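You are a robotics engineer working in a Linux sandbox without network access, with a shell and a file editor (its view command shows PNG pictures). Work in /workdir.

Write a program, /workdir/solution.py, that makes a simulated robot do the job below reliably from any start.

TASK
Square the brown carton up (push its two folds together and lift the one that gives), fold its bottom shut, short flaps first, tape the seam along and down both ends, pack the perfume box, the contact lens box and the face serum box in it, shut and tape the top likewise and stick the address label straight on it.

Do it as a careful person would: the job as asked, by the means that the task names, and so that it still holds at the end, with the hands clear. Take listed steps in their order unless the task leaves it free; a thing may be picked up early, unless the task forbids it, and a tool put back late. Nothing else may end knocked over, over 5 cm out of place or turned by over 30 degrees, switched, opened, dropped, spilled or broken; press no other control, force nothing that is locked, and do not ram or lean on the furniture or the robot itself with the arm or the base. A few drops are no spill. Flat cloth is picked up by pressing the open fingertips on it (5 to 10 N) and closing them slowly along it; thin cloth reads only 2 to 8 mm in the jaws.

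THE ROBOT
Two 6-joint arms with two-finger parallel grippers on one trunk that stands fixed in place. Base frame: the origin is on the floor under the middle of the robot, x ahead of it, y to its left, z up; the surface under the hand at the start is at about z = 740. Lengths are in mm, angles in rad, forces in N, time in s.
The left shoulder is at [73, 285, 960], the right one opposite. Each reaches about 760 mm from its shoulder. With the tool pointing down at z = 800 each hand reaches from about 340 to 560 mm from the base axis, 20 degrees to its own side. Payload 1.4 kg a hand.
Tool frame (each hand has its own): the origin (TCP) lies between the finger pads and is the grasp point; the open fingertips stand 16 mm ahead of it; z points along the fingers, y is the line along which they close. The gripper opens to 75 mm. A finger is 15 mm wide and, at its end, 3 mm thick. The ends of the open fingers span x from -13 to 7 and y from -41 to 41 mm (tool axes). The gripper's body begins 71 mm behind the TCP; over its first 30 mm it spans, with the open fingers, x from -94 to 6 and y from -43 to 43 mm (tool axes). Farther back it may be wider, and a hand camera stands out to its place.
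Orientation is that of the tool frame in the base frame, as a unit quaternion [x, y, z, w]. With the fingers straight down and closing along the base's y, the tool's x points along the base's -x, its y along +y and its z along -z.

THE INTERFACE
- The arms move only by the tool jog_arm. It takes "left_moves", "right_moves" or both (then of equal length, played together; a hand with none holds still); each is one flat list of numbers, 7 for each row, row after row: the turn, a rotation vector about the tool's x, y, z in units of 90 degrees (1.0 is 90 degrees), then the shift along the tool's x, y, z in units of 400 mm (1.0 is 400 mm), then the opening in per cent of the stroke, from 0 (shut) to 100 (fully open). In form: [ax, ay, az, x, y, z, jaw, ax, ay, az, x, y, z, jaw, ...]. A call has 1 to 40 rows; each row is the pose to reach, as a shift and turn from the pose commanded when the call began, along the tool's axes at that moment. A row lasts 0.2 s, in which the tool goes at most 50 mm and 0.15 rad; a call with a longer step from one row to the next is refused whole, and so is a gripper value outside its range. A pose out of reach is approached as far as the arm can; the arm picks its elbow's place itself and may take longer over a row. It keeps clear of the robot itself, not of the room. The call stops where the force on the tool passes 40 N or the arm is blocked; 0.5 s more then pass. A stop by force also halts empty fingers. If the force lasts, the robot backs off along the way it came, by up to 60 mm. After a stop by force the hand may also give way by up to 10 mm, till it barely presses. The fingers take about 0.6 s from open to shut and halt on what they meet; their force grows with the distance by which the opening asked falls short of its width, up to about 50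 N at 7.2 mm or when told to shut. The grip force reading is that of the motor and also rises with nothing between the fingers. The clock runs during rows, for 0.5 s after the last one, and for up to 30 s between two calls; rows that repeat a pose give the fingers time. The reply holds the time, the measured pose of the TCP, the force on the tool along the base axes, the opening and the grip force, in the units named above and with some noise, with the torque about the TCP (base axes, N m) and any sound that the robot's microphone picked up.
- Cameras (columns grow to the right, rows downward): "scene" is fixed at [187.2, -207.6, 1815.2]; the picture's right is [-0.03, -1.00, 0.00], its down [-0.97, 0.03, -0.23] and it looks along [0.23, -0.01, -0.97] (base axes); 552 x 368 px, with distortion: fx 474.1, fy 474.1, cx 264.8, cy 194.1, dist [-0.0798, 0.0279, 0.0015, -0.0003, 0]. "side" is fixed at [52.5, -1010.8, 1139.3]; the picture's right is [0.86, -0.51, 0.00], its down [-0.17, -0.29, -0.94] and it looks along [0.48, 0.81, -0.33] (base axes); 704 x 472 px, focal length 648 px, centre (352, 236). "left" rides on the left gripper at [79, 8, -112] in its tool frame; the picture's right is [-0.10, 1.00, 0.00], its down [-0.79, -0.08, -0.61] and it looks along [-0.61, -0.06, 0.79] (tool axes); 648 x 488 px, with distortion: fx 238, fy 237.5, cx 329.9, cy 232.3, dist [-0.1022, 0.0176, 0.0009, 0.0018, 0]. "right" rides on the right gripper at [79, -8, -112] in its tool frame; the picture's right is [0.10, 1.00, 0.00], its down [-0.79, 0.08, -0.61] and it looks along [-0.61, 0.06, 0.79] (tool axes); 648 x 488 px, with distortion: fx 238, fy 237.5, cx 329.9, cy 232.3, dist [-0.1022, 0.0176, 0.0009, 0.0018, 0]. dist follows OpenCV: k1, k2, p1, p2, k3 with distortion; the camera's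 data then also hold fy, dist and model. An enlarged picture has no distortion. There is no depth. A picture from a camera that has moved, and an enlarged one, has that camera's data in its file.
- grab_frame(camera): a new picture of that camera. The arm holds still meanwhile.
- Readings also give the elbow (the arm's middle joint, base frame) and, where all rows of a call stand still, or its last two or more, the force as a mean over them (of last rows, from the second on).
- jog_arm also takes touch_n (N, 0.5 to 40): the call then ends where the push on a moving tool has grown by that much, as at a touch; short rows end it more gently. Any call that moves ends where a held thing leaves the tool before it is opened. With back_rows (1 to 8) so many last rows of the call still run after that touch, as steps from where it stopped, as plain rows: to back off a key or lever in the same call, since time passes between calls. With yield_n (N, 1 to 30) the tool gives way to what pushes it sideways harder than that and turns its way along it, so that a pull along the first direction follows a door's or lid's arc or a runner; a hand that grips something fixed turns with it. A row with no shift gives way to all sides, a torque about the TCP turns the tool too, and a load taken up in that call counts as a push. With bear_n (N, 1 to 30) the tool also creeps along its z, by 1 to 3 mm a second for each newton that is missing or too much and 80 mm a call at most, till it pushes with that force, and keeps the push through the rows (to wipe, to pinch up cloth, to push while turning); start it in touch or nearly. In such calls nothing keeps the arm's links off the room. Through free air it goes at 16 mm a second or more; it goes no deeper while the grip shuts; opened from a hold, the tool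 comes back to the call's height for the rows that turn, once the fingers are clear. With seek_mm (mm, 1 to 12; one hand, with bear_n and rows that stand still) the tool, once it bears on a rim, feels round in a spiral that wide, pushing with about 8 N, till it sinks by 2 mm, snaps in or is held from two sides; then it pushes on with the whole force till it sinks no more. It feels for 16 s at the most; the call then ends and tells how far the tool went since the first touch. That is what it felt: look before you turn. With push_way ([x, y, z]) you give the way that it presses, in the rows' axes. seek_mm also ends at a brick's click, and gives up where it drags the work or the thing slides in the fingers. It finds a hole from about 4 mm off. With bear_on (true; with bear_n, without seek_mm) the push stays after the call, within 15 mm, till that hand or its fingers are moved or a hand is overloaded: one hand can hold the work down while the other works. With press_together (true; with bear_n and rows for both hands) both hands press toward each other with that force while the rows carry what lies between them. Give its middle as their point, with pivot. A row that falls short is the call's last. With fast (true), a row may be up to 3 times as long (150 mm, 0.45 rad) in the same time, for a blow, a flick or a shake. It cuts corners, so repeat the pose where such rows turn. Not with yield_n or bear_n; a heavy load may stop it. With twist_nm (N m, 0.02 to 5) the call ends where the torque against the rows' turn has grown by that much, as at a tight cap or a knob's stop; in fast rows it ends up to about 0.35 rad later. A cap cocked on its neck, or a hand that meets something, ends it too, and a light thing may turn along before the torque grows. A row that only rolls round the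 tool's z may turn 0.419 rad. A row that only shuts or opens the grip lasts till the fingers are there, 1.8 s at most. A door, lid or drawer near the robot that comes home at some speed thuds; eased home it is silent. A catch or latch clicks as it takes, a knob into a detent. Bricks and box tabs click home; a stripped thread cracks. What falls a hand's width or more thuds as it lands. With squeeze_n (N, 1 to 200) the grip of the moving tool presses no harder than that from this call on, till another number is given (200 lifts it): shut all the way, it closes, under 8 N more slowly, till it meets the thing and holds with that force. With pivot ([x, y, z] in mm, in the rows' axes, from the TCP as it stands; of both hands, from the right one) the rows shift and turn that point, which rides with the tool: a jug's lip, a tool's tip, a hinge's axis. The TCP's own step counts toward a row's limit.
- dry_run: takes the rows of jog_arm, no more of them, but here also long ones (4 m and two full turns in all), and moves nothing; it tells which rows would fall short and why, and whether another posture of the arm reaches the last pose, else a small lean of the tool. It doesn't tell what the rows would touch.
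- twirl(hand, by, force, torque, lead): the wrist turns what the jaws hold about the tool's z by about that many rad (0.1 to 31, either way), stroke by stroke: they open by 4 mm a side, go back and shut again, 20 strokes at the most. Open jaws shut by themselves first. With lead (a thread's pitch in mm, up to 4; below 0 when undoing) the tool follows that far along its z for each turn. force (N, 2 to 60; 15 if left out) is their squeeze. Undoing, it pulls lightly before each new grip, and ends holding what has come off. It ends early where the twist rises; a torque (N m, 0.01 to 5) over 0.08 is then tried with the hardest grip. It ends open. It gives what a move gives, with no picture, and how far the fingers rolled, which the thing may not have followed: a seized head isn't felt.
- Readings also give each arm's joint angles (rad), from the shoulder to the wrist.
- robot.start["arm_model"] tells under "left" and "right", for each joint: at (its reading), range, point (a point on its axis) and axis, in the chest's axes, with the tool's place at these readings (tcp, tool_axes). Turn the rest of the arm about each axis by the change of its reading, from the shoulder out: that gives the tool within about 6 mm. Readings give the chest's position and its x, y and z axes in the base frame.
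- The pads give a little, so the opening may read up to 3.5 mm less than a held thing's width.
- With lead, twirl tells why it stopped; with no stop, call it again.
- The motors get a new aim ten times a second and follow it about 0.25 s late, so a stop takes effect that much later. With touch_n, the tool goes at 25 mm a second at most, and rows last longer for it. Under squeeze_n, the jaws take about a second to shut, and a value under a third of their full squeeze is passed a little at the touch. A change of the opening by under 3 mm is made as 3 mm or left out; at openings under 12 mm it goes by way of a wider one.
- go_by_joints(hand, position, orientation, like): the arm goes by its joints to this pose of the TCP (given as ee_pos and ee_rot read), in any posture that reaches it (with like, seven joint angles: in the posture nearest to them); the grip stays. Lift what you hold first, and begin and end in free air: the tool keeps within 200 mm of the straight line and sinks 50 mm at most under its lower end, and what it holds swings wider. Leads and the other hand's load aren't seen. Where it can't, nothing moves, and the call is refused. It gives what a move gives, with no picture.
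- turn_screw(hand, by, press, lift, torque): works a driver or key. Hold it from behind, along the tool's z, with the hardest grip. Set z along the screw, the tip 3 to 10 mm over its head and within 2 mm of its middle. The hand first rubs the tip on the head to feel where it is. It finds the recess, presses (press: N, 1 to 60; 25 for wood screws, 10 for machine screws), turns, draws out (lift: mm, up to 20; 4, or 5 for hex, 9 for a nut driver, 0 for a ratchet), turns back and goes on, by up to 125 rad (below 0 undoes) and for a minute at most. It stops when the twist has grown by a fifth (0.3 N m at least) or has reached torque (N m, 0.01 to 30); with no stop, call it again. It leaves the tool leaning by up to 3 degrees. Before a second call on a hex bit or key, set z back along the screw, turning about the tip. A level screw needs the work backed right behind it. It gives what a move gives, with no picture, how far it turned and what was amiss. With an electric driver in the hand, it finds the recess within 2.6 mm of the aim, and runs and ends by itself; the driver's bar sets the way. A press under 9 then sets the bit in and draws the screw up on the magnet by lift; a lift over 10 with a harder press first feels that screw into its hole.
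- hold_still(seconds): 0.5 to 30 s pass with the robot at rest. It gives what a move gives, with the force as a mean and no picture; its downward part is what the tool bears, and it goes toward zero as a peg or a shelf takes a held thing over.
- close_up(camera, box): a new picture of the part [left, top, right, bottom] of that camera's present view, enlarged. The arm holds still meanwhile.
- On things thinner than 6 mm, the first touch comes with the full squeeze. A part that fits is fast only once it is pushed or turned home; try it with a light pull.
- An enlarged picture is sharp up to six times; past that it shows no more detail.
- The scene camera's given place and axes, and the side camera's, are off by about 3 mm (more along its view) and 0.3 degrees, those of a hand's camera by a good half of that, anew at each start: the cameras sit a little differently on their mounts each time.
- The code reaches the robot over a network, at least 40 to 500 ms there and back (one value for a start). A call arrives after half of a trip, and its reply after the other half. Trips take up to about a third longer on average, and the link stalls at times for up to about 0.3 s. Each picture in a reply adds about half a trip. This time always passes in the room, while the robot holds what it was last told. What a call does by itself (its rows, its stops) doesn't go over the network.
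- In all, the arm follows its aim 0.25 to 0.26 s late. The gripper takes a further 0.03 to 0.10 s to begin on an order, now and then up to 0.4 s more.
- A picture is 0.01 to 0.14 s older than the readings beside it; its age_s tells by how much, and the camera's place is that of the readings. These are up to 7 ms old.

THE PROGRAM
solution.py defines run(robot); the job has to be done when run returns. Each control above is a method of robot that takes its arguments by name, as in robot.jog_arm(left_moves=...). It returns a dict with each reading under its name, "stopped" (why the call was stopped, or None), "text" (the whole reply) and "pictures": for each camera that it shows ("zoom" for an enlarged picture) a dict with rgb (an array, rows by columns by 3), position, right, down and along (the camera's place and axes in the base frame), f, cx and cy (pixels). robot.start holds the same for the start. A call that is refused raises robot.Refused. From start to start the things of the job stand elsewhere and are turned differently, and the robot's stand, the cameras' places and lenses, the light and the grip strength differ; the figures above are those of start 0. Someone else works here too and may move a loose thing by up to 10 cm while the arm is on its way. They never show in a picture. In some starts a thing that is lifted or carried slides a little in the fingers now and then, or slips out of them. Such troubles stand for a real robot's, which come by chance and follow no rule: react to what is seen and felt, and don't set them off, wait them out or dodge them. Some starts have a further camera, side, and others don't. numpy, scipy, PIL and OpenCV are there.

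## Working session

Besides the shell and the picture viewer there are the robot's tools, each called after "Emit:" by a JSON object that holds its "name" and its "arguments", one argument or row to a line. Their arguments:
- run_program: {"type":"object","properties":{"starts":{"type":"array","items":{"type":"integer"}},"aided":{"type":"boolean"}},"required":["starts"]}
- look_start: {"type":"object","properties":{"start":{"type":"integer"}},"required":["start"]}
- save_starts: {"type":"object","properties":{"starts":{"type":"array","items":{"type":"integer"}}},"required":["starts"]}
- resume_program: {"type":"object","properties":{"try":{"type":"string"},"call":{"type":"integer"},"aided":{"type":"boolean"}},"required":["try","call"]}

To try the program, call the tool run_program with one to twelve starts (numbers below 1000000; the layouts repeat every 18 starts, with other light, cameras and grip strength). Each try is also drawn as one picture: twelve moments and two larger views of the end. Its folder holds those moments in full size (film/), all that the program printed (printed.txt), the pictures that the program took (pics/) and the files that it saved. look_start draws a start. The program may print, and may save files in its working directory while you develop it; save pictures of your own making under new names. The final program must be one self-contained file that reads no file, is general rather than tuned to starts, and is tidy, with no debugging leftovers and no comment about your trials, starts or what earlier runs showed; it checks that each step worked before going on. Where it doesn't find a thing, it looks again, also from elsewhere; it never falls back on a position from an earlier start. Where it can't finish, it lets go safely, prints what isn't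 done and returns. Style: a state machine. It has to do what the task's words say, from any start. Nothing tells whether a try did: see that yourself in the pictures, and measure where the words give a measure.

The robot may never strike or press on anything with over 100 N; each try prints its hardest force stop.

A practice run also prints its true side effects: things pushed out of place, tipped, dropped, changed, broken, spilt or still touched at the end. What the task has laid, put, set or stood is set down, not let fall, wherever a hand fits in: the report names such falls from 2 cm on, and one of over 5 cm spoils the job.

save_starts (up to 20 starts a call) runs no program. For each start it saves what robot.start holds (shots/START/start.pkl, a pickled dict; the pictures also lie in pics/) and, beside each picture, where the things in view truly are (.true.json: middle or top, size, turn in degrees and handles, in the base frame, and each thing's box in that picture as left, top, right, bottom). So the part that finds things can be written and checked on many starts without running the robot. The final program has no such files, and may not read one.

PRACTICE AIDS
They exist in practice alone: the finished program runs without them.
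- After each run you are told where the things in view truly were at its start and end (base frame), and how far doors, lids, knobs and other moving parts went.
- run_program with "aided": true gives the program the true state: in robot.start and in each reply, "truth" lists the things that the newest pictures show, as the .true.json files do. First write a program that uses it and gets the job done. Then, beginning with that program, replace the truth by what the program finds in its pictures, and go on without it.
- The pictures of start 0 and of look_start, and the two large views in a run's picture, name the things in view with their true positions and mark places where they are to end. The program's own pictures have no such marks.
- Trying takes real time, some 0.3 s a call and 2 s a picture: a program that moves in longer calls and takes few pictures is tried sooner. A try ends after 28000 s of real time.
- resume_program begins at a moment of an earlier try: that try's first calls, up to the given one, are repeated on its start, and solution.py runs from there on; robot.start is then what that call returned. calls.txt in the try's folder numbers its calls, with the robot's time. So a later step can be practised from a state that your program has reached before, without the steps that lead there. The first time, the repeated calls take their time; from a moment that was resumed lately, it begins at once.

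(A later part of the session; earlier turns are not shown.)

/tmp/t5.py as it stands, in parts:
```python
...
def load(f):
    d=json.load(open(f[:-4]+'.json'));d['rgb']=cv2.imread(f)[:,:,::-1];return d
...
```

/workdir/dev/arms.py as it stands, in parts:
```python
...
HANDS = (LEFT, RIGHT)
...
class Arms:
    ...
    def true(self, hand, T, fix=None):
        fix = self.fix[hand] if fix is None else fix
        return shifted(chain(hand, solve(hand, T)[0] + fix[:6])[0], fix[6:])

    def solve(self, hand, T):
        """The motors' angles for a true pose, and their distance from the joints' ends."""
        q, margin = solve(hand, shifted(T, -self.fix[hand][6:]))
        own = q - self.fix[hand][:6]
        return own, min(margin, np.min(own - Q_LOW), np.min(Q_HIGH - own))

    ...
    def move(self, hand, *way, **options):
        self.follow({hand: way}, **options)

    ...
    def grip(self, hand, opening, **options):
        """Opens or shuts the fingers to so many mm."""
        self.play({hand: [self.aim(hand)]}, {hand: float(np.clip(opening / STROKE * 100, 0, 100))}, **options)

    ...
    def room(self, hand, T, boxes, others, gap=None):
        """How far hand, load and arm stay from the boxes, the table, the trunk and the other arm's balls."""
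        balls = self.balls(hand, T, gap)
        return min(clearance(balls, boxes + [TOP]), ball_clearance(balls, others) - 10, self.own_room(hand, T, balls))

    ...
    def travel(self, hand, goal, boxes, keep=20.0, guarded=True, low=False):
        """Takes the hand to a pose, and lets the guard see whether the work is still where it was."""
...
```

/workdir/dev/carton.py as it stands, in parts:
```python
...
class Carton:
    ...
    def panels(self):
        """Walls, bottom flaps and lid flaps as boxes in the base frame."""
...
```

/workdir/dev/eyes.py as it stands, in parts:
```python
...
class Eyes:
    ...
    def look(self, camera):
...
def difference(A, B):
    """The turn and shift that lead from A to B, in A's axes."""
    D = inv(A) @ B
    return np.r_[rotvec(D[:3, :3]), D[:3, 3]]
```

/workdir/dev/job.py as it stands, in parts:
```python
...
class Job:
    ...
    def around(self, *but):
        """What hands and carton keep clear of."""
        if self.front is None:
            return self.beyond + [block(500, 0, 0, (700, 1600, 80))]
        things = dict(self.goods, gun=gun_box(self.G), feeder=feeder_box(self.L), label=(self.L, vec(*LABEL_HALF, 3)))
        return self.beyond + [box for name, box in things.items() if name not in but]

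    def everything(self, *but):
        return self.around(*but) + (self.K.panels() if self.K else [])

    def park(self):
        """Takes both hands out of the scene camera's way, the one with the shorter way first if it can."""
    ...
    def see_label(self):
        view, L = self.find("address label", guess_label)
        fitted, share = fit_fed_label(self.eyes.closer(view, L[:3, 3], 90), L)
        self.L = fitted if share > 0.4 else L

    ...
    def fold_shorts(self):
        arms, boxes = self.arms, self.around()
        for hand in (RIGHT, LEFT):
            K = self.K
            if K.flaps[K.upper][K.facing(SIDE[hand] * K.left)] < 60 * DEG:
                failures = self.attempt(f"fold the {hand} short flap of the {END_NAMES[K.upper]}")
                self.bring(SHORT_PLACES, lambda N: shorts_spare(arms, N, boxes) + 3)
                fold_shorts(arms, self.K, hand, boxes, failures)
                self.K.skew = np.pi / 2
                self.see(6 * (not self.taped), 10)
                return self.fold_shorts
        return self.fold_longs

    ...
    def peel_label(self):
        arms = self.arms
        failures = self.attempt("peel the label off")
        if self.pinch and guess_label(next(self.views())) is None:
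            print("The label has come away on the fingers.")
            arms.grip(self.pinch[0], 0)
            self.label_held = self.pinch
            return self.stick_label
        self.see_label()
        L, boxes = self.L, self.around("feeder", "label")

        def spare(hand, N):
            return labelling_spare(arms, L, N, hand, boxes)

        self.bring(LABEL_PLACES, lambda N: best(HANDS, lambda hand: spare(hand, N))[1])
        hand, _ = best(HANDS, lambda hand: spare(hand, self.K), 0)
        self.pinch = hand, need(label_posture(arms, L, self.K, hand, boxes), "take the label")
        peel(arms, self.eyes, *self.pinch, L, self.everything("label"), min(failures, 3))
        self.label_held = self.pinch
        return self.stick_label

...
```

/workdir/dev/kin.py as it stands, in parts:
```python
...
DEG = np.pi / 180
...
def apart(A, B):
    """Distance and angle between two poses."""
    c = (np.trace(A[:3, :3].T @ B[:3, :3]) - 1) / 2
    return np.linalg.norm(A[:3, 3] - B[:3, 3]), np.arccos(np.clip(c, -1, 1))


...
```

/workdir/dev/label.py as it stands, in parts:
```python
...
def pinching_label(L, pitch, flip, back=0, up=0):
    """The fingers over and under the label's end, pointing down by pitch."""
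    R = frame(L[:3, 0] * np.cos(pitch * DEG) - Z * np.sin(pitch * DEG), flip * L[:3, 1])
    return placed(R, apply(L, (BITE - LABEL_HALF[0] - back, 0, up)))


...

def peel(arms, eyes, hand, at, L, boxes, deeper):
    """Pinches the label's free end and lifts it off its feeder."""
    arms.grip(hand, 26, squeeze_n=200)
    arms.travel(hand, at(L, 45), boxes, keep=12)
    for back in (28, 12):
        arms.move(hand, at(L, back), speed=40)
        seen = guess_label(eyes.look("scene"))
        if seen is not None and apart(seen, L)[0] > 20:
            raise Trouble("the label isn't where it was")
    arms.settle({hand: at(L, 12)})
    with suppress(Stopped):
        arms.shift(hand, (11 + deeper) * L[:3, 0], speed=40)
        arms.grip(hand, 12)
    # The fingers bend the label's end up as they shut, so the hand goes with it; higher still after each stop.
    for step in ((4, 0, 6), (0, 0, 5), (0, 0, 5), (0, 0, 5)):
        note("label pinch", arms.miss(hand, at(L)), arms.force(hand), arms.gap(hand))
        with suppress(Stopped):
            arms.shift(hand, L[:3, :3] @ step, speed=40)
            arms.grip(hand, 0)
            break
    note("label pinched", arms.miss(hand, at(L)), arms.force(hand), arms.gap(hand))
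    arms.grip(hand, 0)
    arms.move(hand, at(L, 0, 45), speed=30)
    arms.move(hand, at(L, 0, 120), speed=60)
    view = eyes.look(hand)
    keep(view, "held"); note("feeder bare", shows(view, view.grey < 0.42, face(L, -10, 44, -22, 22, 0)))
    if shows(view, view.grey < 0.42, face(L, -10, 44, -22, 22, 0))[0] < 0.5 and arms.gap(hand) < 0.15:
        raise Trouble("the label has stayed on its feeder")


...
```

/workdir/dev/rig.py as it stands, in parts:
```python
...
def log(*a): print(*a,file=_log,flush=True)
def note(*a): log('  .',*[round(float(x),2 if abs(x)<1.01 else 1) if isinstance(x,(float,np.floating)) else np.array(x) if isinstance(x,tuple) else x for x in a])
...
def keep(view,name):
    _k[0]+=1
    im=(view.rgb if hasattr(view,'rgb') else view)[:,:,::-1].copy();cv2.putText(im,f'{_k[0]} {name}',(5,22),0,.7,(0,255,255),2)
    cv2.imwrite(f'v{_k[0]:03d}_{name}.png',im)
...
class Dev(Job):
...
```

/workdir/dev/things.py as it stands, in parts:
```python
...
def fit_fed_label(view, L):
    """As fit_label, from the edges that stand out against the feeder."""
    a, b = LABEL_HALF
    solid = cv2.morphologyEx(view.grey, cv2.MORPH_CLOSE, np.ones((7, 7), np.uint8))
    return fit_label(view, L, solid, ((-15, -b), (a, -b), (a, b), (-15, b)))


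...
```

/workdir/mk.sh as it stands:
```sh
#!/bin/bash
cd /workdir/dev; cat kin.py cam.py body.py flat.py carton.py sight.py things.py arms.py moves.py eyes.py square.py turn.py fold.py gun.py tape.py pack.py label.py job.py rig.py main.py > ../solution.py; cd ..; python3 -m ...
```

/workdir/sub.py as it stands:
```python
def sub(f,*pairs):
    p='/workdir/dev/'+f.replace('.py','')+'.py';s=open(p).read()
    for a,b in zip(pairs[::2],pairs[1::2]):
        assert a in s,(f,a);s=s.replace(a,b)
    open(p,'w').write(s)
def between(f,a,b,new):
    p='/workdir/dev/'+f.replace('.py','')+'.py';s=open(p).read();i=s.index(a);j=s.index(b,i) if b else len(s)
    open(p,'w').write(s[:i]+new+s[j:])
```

```bash
cd /workdir && ls runs/105_start8010 | tail -22; sed -n 1,30p runs/105_start8010/log.txt | cut -c1-200; cat dev/rig.py | sed -n 1,91p; sed -n 975,1000p runs/105_start8010/calls.txt | cut -c1-160
```

```text
v030_tail.png
v031_tail.png
v032_see.png
v033_held.png
v034_trouble.png
v035_trouble.png
v036_see.png
v037_held.png
v038_trouble.png
v039_trouble.png
v040_see.png
v041_held.png
v042_see.png
v043_held.png
v044_see.png
v045_held.png
v046_see.png
v047_held.png
v048_see.png
v049_label.png
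v050_end.png
v051_end.png
find_flat n=0 t=0 cpu=1
  . flat [ 451.9 -282.1] 15.2 0.71
calibrate n=5 t=8 cpu=2
  . flat [ 451.9 -282.1] 15.2 0.71
  . calibrated left 7 [3.5 1.1 1.9 1.  1.6 2.1 1.7] 0.06
calibrate n=23 t=36 cpu=4
  . flat [ 451.9 -282.1] 15.2 0.71
  . calibrated right 7 [1.6 2.6 2.2 2.3 2.6 1.7 2. ] 0.02
calibrate n=41 t=65 cpu=6
clear_table n=52 t=65 cpu=9
  . aside contact lens box right [10  0  1  9] [385. 170.] 2.3
  . good contact lens box [6.6 3.3] [48. 22. 13.] 1.0 1.0 0.92
  . good contact lens box [ 0.7 -0. ] [48. 22. 13.] 1.0 1.0 1.0
  . good contact lens box [ 0.6 -0.7] [48. 22. 13.] 1.0 1.0 1.0
  . gripped 45.3
clear_table n=75 t=107 cpu=10
  . aside perfume box left [10  0  1  0] [330. 260.] 4
  . good perfume box [2.9 7.1] [44. 23. 18.] 1.0 1.0 0.9
  . good perfume box [0.  0.4] [44. 23. 18.] 1.0 1.0 1.0
  . good perfume box [-0. -1.] [44. 23. 18.] 0.85 1.0 1.0
  . gripped 46.0
clear_table n=98 t=137 cpu=11
  . gun goal 10.0 [  0. -25.]
  . gun [ 435.9 -616.3  743. ] 0.64 1.0
  . gun [ 436.2 -616.7  742.9] 0.66 1.0
lay_ready n=120 t=163 cpu=13
  . flat [ 451.9 -282. ] 15.2 0.72
  . place 300 -300 L yaw -0 skew 2 [0 0 0 0] 0.92
  . slid [1.6 5.3 0.3] [-0.7  9.2  0.8]
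lay_ready n=146 t=214 cpu=26

# ---- development only
import pickle, time, os, glob, sys, types, traceback
np.set_printoptions(precision=1,suppress=True,linewidth=200)
_m=types.ModuleType("sol");sys.modules["sol"]=_m
for _c in(View,Carton): setattr(_m,_c.__name__,_c);_c.__module__="sol"
_log=open('log.txt','w')
def log(*a): print(*a,file=_log,flush=True)
def note(*a): log('  .',*[round(float(x),2 if abs(x)<1.01 else 1) if isinstance(x,(float,np.floating)) else np.array(x) if isinstance(x,tuple) else x for x in a])
class Spy:
    def __init__(s,r): s.r=r;s.n=0;s.start=r.start;s.truth=r.start.get('truth',[]);s.Refused=r.Refused;s.t=0
    def __getattr__(s,k):
        def f(**kw):
            s.n+=1
            r=getattr(s.r,k)(**kw)
            if r.get('truth'): s.truth=r['truth']
            s.t=r.get('time',s.t)
            if k in('jog_arm','hold_still','go_by_joints'):
                for l in r['text'].split('\n'):
                    if l.strip() and not l.startswith(('hardest press','stops so far','left_','right_','time','chest','left joints','right joints')): log(f'  .{l[7:]}' if l.startswith('heard') else f'   TEXT[{s.n}] {l[:200]}')
            return r
        return f
_k=[0]
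def keep(view,name):
    _k[0]+=1
    im=(view.rgb if hasattr(view,'rgb') else view)[:,:,::-1].copy();cv2.putText(im,f'{_k[0]} {name}',(5,22),0,.7,(0,255,255),2)
    cv2.imwrite(f'v{_k[0]:03d}_{name}.png',im)
def describe(K): return f"{K.middle[0]:.0f} {K.middle[1]:.0f} {'L' if K.lying else 'SU'[K.upper==LID]} yaw {K.yaw:.0f} skew {K.skew/DEG:.0f} {np.round(K.flaps[K.upper]/DEG).astype(int)}"
def drawn(v,K):
    im=v.rgb.copy()
    for T,half in K.panels()[4:]:
        for p in v.project(apply(T,RIM[::3]*half)): cv2.circle(im,(int(p[0]+.5),int(p[1]+.5)),1,(0,255,0),-1)
    return im
STATES='find_flat calibrate survey clear_table lay_ready square stand_up fold_shorts fold_longs tape check_tape turn_over pack peel_label stick_label tidy'.split()
class Dev(Job):
    def __init__(s,robot,stop=None,resume=None):
        s.stop,s.first=stop,'find_flat'
        if not resume:
            super().__init__(Spy(robot));s.side=View(robot.start['pictures']['side']) if 'side' in robot.start['pictures'] else None;return
        d=pickle.load(open(glob.glob(f'/workdir/runs/{resume[0]}/*_{resume[1]}.ck')[0],'rb'));r=Spy(robot);r.n=d['n']
        s.__dict__.update(d['j']);g=d['j'].get('gun_places',0);g!=0 and s.__dict__.update(gun_home=g[0] if g else None,gun_taken=None);s.__dict__.setdefault('brought',None);s.__dict__.setdefault('pinch',None);s.robot=r;s.stop,s.first=stop,d['state'];s.taped=dict.fromkeys(s.taped,True)
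        s.arms=Arms.__new__(Arms);s.arms.__dict__.update(d['a']);s.arms.__dict__.setdefault('failures',Counter());s.arms.__dict__.setdefault('park',{h:parking(h,vec(400,0,1800)) for h in HANDS});s.arms.robot=r;'edges' in d['j'] and s.__dict__.update(front=None if s.edges is None else s.edges[0]);s.faults=Trouble,robot.Refused,ValueError,IndexError,cv2.error;s.arms.guard=s.guard if s.front is not None else None
        s.eyes=Eyes.__new__(Eyes);s.eyes.__dict__.update(d['e']);s.eyes.__dict__.setdefault('backdrop',np.zeros(s.eyes.lens['scene'].size[::-1],np.float32));s.eyes.white=s.eyes.white['scene'] if isinstance(s.eyes.white,dict) else s.eyes.white;s.eyes.robot=r;s.eyes.arms=s.arms
    def ck(s,name):
        cut=lambda o:{k:v for k,v in o.__dict__.items() if k not in('robot','arms','eyes','guard','faults')}
        import copy
        def light(v):
            v=copy.copy(v);v.rgb=v.level=v.chroma=v.grey=None;return v
        if not s.label_held and not s.pinch: pickle.dump(dict(a={**cut(s.arms),'reading':{k:v for k,v in s.arms.reading.items() if k!='pictures'}},e={**cut(s.eyes),'lens':{k:light(v) for k,v in s.eyes.lens.items()}},j=cut(s),n=s.robot.n,state=name),open(f'{name}_{s.robot.n}.ck','wb'))
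    def run(s):
        state=getattr(s,s.first);n=-1
        while state:
            name=state.__name__
            if s.robot.n!=n: s.ck(name);log(f'{name} n={s.robot.n} t={s.robot.t:.0f} cpu={time.process_time():.0f}')
            n=s.robot.n
            if name==s.stop: s.ck(name);return
            try: state=state()
            except s.faults as t:
                log('!!',name,t,[f.name for f in traceback.extract_tb(t.__traceback__)][2:],s.robot.n);s.counts['shots']+=1;s.counts['shots']<3 and s.shot('trouble');state=None if s.stop else s.recover(state,t)
        log('END',s.robot.t,s.undone());s.shot('end')
    def let_go(s,*a):
        try: super().let_go(*a)
        except Exception as t: log('!! let_go',t,[f.name for f in traceback.extract_tb(t.__traceback__)][2:],s.robot.n);raise
    def look_anew(s,state):
        try: return super().look_anew(state)
        except Exception as t: log('!! look_anew',t,[f.name for f in traceback.extract_tb(t.__traceback__)][2:],s.robot.n);raise
    def shot(s,tag):
        p=s.K.middle if s.K else vec(400,-100,760);keep(s.eyes.zoom(p,260),tag)
        if s.side:
            c=s.side.project(p);k=200*s.side.f[0]/np.linalg.norm(s.side.T[:3,3]-p);w,h=s.side.size
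            keep(s.robot.close_up(camera='side',box=[int(x) for x in(max(0,c[0]-k*1.5),max(0,c[1]-k),min(w,c[0]+k*1.5),min(h,c[1]+k))])['pictures']['zoom']['rgb'],tag)
    def see(s,*a,**k):
        S=super().see(*a,**k);keep(drawn(S.view,s.K),'see');pickle.dump(((S.view.rgb,S.view.f,S.view.c,S.view.T,S.view.white),s.K),open(f'see{_k[0]:03d}.pkl','wb'))
        T={t['name'].replace('brown carton','c'):t for t in s.robot.truth}
        if T: log('    true',' '.join(sorted(f"{''.join(w[0] for w in k.split()[1:3])}={t['now']:.0f}" for k,t in T.items() if 'now' in t)))
        return S
SNAP=None
def film(J,cams=('scene',)):
    global SNAP
    def f(hand,tag,M=None):
        a=J.arms;note(tag,a.at(hand)[:3,3],'miss',a.miss(hand),'F',a.force(hand),a.gap(hand))
        for c in cams: keep(J.eyes.zoom(J.K.middle,230) if c=='scene' else J.eyes.look(hand if c=='own' else c),tag)
        if M: versus(J,M)
    SNAP=f;return J
def versus(J,M):
    N=('front','right','back','left');names=['brown carton']+[f'brown carton {n} wall' for n in N[1:]]+[f'brown carton {n} {w} flap' for w in('bottom','top') for n in N]
    T={t['name']:t for t in J.robot.truth}
    log('     ',*[f"{''.join(w[0] for w in k.split()[2:4]) or 'fw'}{np.round(np.array(T[k]['centre'])-b[0][:3,3]).astype(int)}" for b,k in zip(M.panels(),names) if k in T])
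def which(robot,*cands):
    def t(run,n): return next(float(l.split()[1]) for l in open(f'/workdir/runs/{run}/calls.txt') if l.split()[0]==str(n))
    return min(cands,key=lambda c:abs(t(*c)-robot.start['time']))
975 1802.8 s jog_arm
976 1803.7 s jog_arm
977 1804.5 s jog_arm
978 1805.5 s jog_arm
979 1806.6 s jog_arm
980 1807.4 s jog_arm
981 1808.5 s jog_arm
982 1809.3 s jog_arm
983 1811.6 s jog_arm
984 1813.8 s jog_arm
985 1813.9 s grab_frame
986 1814.2 s close_up
987 1814.4 s close_up
988 1816.5 s jog_arm
989 1820.4 s jog_arm
990 1820.5 s close_up
991 1821.3 s grab_frame
992 1822.1 s close_up
993 1822.3 s grab_frame
994 1822.8 s grab_frame
995 1823.3 s close_up
996 1824.5 s jog_arm
997 1828.8 s jog_arm
998 1829.0 s close_up
999 1830.7 s jog_arm
1000 1830.8 s grab_frame
```

```bash
cd /workdir && python3 - <<'E'
import cv2,numpy as np
fs=['v033_held','v034_trouble','v035_trouble','v047_held']
ims=[cv2.imread(f'runs/105_start8010/{f}.png') for f in fs]
ims=[cv2.resize(i,(600,int(600*i.shape[0]/i.shape[1]))) for i in ims]
h=max(i.shape[0] for i in ims);ims=[np.pad(i,((0,h-i.shape[0]),(0,0),(0,0))) for i in ims]
cv2.imwrite('/tmp/a.png',np.vstack([np.hstack(ims[:2]),np.hstack(ims[2:])]))
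E
python3 - <<'E'
import json,glob
f=glob.glob('/workdir/shots/0/pics/*scene.true.json')
d=json.load(open(f[0]))
for t in (d if isinstance(d,list) else d.get('things',d)):
    if 'label' in t['name'] or 'feeder' in t['name']: print(t)
E
```

```text
{'name': 'address label', 'centre': [507.0, -85.0, 815.0], 'size': [60.0, 100.0, 0.0], 'yaw': -71.0, 'tilt': 0, 'foot_top_z': [814.0, 816.0], 'box': [186, 135, 226, 185]}
{'name': 'label feeder', 'centre': [539.0, -74.0, 777.0], 'size': [120.0, 118.0, 75.0], 'yaw': -71.0, 'tilt': 0, 'foot_top_z': [740.0, 815.0], 'box': [168, 115, 235, 184]}
```

View /tmp/a.png

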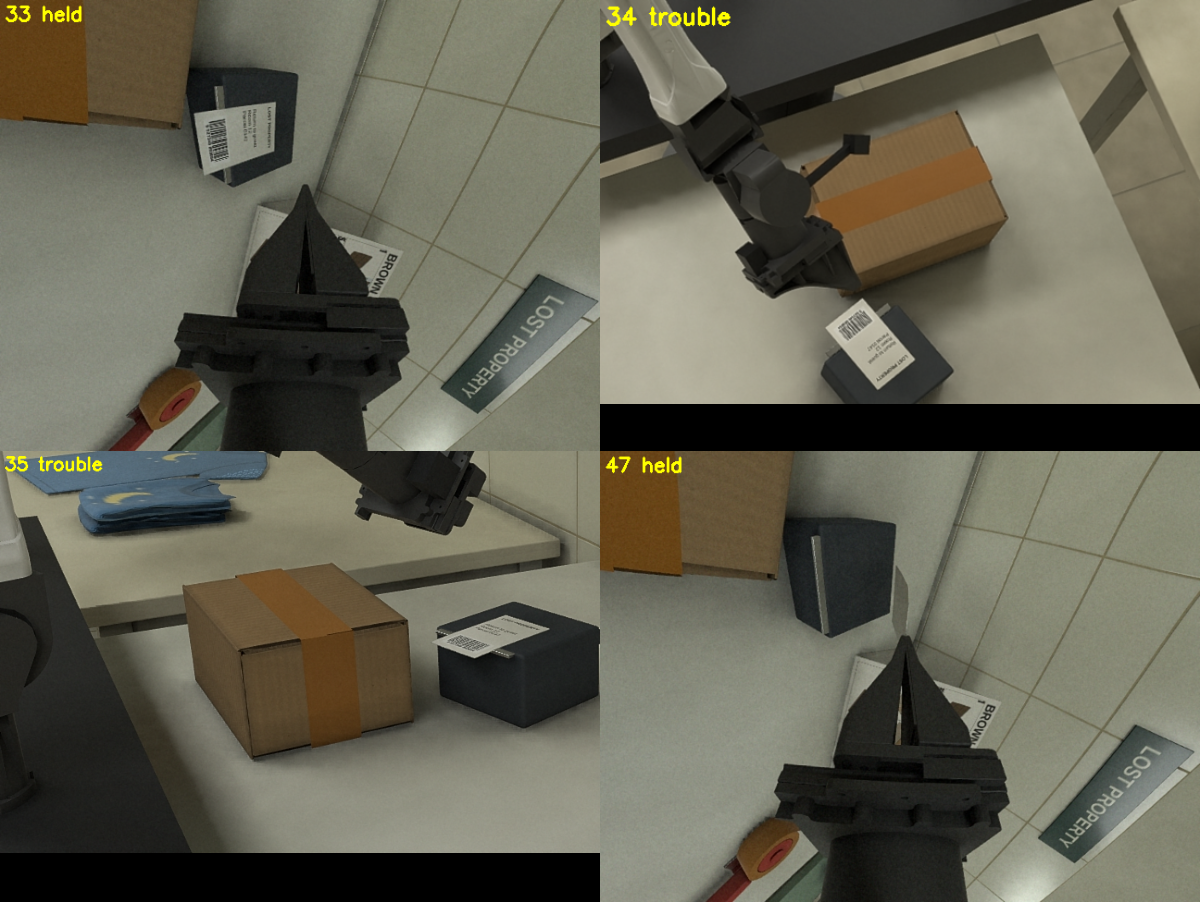

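```bash
cd /workdir && grep -n "^def fit_edges" -A42 dev/cam.py; grep -n "^def slid" -A5 dev/*.py; grep -n "^def placed" -A4 dev/*.py; grep -n "^def shifted" -A4 dev/*.py; ls runs/105_start80{10,11,15,20}/peel*; cat /tmp/mcout.txt; cat dev/eyes.py
```

```text
170:def fit_edges(view, edges, image, place, size, reaches, least=0.2):
171-    """Fits a thing's edges to a picture. place(x) gives the camera's pose in the thing's frame.
172-
173-    Returns x, the share of the edge points that were found where they belong, and the fit's normal matrix.
174-    """
175-    points, along, outward = edges
176-    x = np.zeros(len(size))
177-    for reach in reaches:
178-        found, normal, ok = find_edges(view, place(x), image, points, along, outward, reach, least)
179-        if view.hidden is not None:
180-            ok &= view.at(view.hidden.astype(np.uint8), found[None])[0] == 0
181-        if ok.sum() < 12:
182-            return x, 0.0, None
183-
184-        def misses(y):
185-            return ((view.project(points[ok], place(y)) - found[ok]) * normal[ok]).sum(1)
186-
187-        fit = least_squares(misses, x, loss="cauchy", f_scale=max(0.5, reach / 6), x_scale=size, max_nfev=15)
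188-        x = fit.x
189-    return x, (np.abs(fit.fun) < 1.2).sum() / len(points), fit.jac.T @ fit.jac
190-
191-
192-def slid(C, x):
193-    """C moved over the table by x, y and turned about its own origin."""
194-    return pose(rot(Z, x[2]) @ C[:3, :3], C[:3, 3] + vec(x[0], x[1], 0))
195-
196-
197-def box_edges(middle, half, eye, step=4.0):
198-    """Points on the outline of a box as seen from the eye, with the directions along the outline and outward."""
199-    parts = []
200-    for axis, a, b in product(range(3), (-1, 1), (-1, 1)):
201-        along, u, v = np.roll(np.eye(3), -axis, 0) * vec(1, a, b)[:, None]
202-        shown = [(eye - middle) @ face > half @ np.abs(face) for face in (u, v)]
203-        if shown[0] != shown[1]:
204-            points, ways = edge_points([middle + half * (u + v + end * along) for end in (-1, 1)], step)
205-            parts.append((points, ways, np.tile(v if shown[0] else u, (len(points), 1))))
206-    return joined_edges(*parts)
207-
208-
209-def ring_edges(middle, radius):
210-    outward = np.column_stack([disc(0, 0, 1), np.zeros(32)])
211-    outward = np.vstack([outward, outward @ rot(Z, np.pi / 32)])
212-    return middle + radius * outward, np.cross(outward, Z), outward
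dev/cam.py:192:def slid(C, x):
dev/cam.py-193-    """C moved over the table by x, y and turned about its own origin."""
dev/cam.py-194-    return pose(rot(Z, x[2]) @ C[:3, :3], C[:3, 3] + vec(x[0], x[1], 0))
dev/cam.py-195-
dev/cam.py-196-
dev/cam.py-197-def box_edges(middle, half, eye, step=4.0):
--
dev/gun.py:97:def slid_in_hand(grip):
dev/gun.py-98-    far, turn = apart(grip, TAPING_GRIP)
dev/gun.py-99-    return far > 9 or turn > 10 * DEG
dev/gun.py-100-
dev/gun.py-101-
dev/gun.py-102-def take_gun(arms, eyes, G, boxes):
--
dev/square.py:26:def slide_way(K, N, boxes):
dev/square.py-27-    """The flat's poses on the way from K to N that has most room, and that room."""
dev/square.py-28-    A, B = flat_frame(K), flat_frame(N)
dev/square.py-29-    corners = [blend(A, B, 0.5)] + [pose(M[:3, :3], (P[0, 3], Q[1, 3], TABLE)) for M in (A, B) for P, Q in ((A, B), (B, A))]
dev/square.py-30-    ways = [[blend(P, Q, s) for P, Q in ((A, via), (via, B)) for s in (0.25, 0.5, 0.75, 1)] for via in corners]
dev/square.py-31-    rooms = [min(10, *(carton_room(opened(C), boxes) for C in way[1:])) for way in ways]
--
dev/square.py:51:def sliding_spare(arms, K, N, boxes):
dev/square.py-52-    way, room = slide_way(K, N, boxes)
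dev/square.py-53-    return min(room, *(press_posture(arms, way, h, boxes).spare for h in HANDS)) - 2
dev/square.py-54-
dev/square.py-55-
dev/square.py:56:def slide(arms, K, N, boxes):
dev/square.py-57-    """Drags the flat carton over the table under the fingertips of both hands, which lead it by their slack."""
dev/square.py-58-    way, _ = slide_way(K, N, boxes)
dev/square.py-59-    at = {h: need(press_posture(arms, way, h, boxes), "slide the carton") for h in HANDS}
dev/square.py-60-    for hand in HANDS:
dev/square.py-61-        arms.grip(hand, 0, squeeze_n=200)
dev/arms.py:46:def placed(R, point, on_tool=TIP):
dev/arms.py-47-    """The tool pose with axes R that puts a point of the tool at a given place."""
dev/arms.py-48-    return pose(R, np.asarray(point, float) - R @ np.asarray(on_tool, float))
dev/arms.py-49-
dev/arms.py-50-
dev/kin.py:53:def shifted(T, d):
dev/kin.py-54-    return pose(T[:3, :3], T[:3, 3] + d)
dev/kin.py-55-
dev/kin.py-56-
dev/kin.py-57-def turned(T, axis, angle, about):

# ---------------------------------------------------------------- cameras and calibration

FIX_SPREAD = np.r_[np.full(6, 2.5 * DEG), 10, 10, 6]
MODEL_SPREAD = np.r_[np.full(3, 0.25 * DEG), np.full(3, 1.2)]


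class Eyes:
    """Takes pictures and gives each its camera's true pose."""

    def __init__(self, robot, arms):
        self.robot, self.arms = robot, arms
        pictures = robot.start["pictures"]
        self.mount = {h: inv(arms.raw(h)) @ View(pictures[h]).T for h in HANDS}
        self.lens = {name: View(pictures[name]) for name in (*HANDS, "scene")}
        self.white = None
        self.backdrop = np.zeros(self.lens["scene"].size[::-1], np.float32)

    def look(self, camera):
        reply = self.robot.grab_frame(camera=camera)
        data = reply["pictures"][camera]
        if camera not in HANDS:
            view = View(data)
            self.white = view.white
            return view
        raw = View(data, white=np.ones(3)).T @ inv(self.mount[camera])
        view = View(data, self.arms.true(camera, raw) @ self.mount[camera])
        view.raw, view.mount = raw, self.mount[camera]
        view.hidden = own_hand(view, self.arms.gap(camera))
        return view

    def zoom(self, point, radius):
        """An enlarged scene picture round a point."""
        lens = self.lens["scene"]
        middle = lens.project(point)
        half = radius * lens.f[0] / np.linalg.norm(lens.T[:3, 3] - point) * vec(1.3, 1)
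        box = np.r_[np.maximum(middle - half, 0), np.minimum(middle + half, lens.size)]
        reply = self.robot.close_up(camera="scene", box=[int(v) for v in box])
        return View(reply["pictures"]["zoom"], white=self.white)

    def closer(self, view, point, radius):
        """The same where the view is the scene camera's; a hand's picture is close enough as it is."""
        return self.zoom(point, radius) if view.mount is None else view

    def note_backdrop(self, K):
        """Notes where the scene camera sees brown that isn't the flat carton."""
        view = self.look("scene")
        points = np.vstack([apply(T, RIM * half) for T, half in K.panels()])
        carton = np.zeros(self.backdrop.shape, np.uint8)
        cv2.fillConvexPoly(carton, cv2.convexHull(view.project(points).astype(np.int32)), 1)
        beside = cv2.dilate(carton, np.ones((19, 19), np.uint8)) == 0
        self.backdrop[beside] = ((cv2.blur(brownness(view), (5, 5)) > -0.5) & (view.grey > 0.1))[beside]

    def sight(self, point):
        """An enlarged picture for finding the carton in, but for what the arms hide."""
        view = self.zoom(point, 200)
        balls = []
        for hand in HANDS:
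            balls += [self.arms.balls(hand), upper_arm_balls(hand, self.arms.solve(hand, self.arms.at(hand))[0])]
        points = view.on_level(np.indices(view.size).T, TABLE).reshape(view.rgb.shape)
        return Sight(view, covered(view, np.vstack(balls)), self.lens["scene"].sample(self.backdrop, points) > 0.5)

    def go_looking(self, hand, point, way, distances, boxes):
        """Takes the hand to where its camera sees a point, looking about that way."""
        arms, others = self.arms, self.arms.balls(OTHER[hand])
        tilts = [np.eye(3)] + [rot(axis, a * DEG) for a in (15, 30) for axis in (-Y, X, -X, Y)]
        tilts += [rot(Z, a * DEG) for a in (-35, 35, -50, 50)]
        for tilt, distance, yaw in choices(tilts, distances, sorted(range(-180, 180, 20), key=abs)):
            sight = tilt @ unit(way)
            T = pose(frame(sight, rot(Z, yaw * DEG + 0.01) @ -Y) @ rot(X, -0.3), point - sight * distance) @ inv(self.mount[hand])
            if arms.solve(hand, T)[1] > 0.1 and arms.room(hand, T, boxes, others, STROKE) > 25:
                arms.grip(hand, STROKE, squeeze_n=200)
                return arms.travel(hand, T, boxes, guarded=False)
        raise Trouble(f"the {hand} camera can't get a view")

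    def viewpoints(self, hand, middle, boxes, count=7):
        """Poses from which the hand's camera sees a point, unlike enough to tell all joint offsets apart.

        The longer the search goes on, the farther from the point they may lie.
        """
        arms, others = self.arms, self.arms.balls(OTHER[hand])
        poses = []
        for n in range(10000):
            R = down(*arms.random.uniform((-100, -40, -55), (100, 40, 55)))
            sight = R @ unit(vec(-0.33, 0, 1.0))
            T = placed(R, middle - sight * (arms.random.uniform(250, 360) + min(n / 40, 180)), self.mount[hand][:3, 3])
            if sight[2] < -0.6 and 200 < T[0, 3] < 540 and arms.solve(hand, T)[1] > 0.15:
                if arms.room(hand, T, boxes, others) > 60:
                    poses.append((T, self.sensitivity(hand, T)))
            if len(poses) == 60:
                break
        known, chosen = np.eye(9), []
        for _ in range(min(count, len(poses))):
            T, J = poses.pop(int(np.argmax([np.linalg.slogdet(known + J.T @ J)[1] for _, J in poses])))
            known += J.T @ J
            chosen.append(T)
        return sorted(chosen, key=lambda T: arms.solve(hand, T)[0][5])

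    def sensitivity(self, hand, T):
        base = self.arms.true(hand, T, np.zeros(9)) @ self.mount[hand]
        moved = [self.arms.true(hand, T, step) @ self.mount[hand] for step in np.diag(FIX_SPREAD) / 10]
        return np.array([difference(base, M) / MODEL_SPREAD for M in moved]).T * 10

    def calibrate(self, hand, sights):
        """Fits the arm's offsets to sights: (tool pose read, camera pose seen, that fit's normal matrix).

        Returns each sight's misfit.
        """
        spreads = [np.linalg.inv(normal / 9 + 1e-6 * np.eye(6)) + np.diag(MODEL_SPREAD ** 2) for _, _, normal in sights]
        weights = [np.linalg.inv(np.linalg.cholesky(spread)) for spread in spreads]

        def misses(x):
            rows = [weight @ difference(seen, self.arms.true(hand, raw, x * FIX_SPREAD) @ self.mount[hand])
                    for (raw, seen, _), weight in zip(sights, weights)]
            return np.concatenate(rows + [x])

        fit = least_squares(misses, self.arms.fix[hand] / FIX_SPREAD, loss="soft_l1", f_scale=2.0)
        self.arms.fix[hand] = fit.x * FIX_SPREAD
        return np.linalg.norm(fit.fun[:-9].reshape(-1, 6), axis=1)


def difference(A, B):
    """The turn and shift that lead from A to B, in A's axes."""
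    D = inv(A) @ B
    return np.r_[rotvec(D[:3, :3]), D[:3, 3]]ls: cannot access 'runs/105_start8010/peel*': No such file or directory
ls: cannot access 'runs/105_start8011/peel*': No such file or directory
ls: cannot access 'runs/105_start8015/peel*': No such file or directory
ls: cannot access 'runs/105_start8020/peel*': No such file or directory
```

```bash
cd /workdir && cat > /tmp/e.py <<'E'
from sub import *
sub('label','''def peel(arms, eyes, hand, at, L, boxes, deeper):
    """Pinches the label's free end and lifts it off its feeder."""
    arms.grip(hand, 26, squeeze_n=200)
    arms.travel(hand, at(L, 45), boxes, keep=12)
''','''def sighted_label(arms, eyes, hand, at, L, boxes):
    """The label's pose by the hand's own camera, whose errors are those of its fingers."""
    arms.travel(hand, at(L, 0, 120), boxes, keep=12)
    view = eyes.look(hand)
    fitted, share = fit_fed_label(view, L)
    note("label sighted", difference(L, fitted)[3:], apart(L, fitted)[1] / DEG, share); keep(view, "sighted")
    return fitted if share > 0.4 else L


def peel(arms, eyes, hand, at, lying, boxes, failures):
    """Pinches the label's free end and lifts it off its feeder; after a miss, with a closer look and a deeper bite."""
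    arms.grip(hand, 26, squeeze_n=200)
    L = sighted_label(arms, eyes, hand, at, lying, boxes) if failures % 2 else lying
    arms.travel(hand, at(L, 45), boxes, keep=12)
''','''apart(seen, L)[0] > 20''','''apart(seen, lying)[0] > 20''','''(11 + deeper) * L[:3, 0]''','''(11 + 4 * (failures // 2)) * L[:3, 0]''')
sub('job','min(failures, 3))','failures)')
E
PYTHONPATH=. python3 /tmp/e.py
cat > dev/main.py <<'E'
def run(robot):
    J=Dev(robot,'clear_table');J.run();J.stop=None
    J.see_label();L=J.L;arms=J.arms;boxes=J.everything('label')
    last=None
    for hand in HANDS:
        for flip in (1,-1):
            at=lambda label,back=0,up=0,flip=flip: pinching_label(label,30,flip,back,up)
            m=min(arms.solve(hand,at(L,*s))[1] for s in((45,0),(0,0),(0,120)));r=min(arms.room(hand,at(L,*s),J.around('feeder','label')+J.K.panels(),None,26) for s in((45,0),(0,0)))
            log(hand,flip,m,r)
            if m<0.05 or r<5: continue
            try:
                arms.grip(hand,26);sighted_label(arms,J.eyes,hand,at,L,boxes)
                arms.move(hand,at(L,30,70));v=J.eyes.look(hand);f,s=fit_fed_label(v,L);note('low',difference(L,f)[3:],s)
                arms.move(hand,at(L,0,120));last=hand,at
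                J.park()
            except Trouble as t: log('!!',t)
    log('L',L[:3,3]);log([t for t in robot.start.get('truth',[]) if t['name']=='address label'])
    if last:
        try: peel(arms,J.eyes,*last,L,boxes,1)
        except Trouble as t: log('!!',t)
E
./mk.sh; grep -n "^TRIES\|TRIES =" dev/*.py; cat /tmp/mcout.txt
```

```text
(no output)
```

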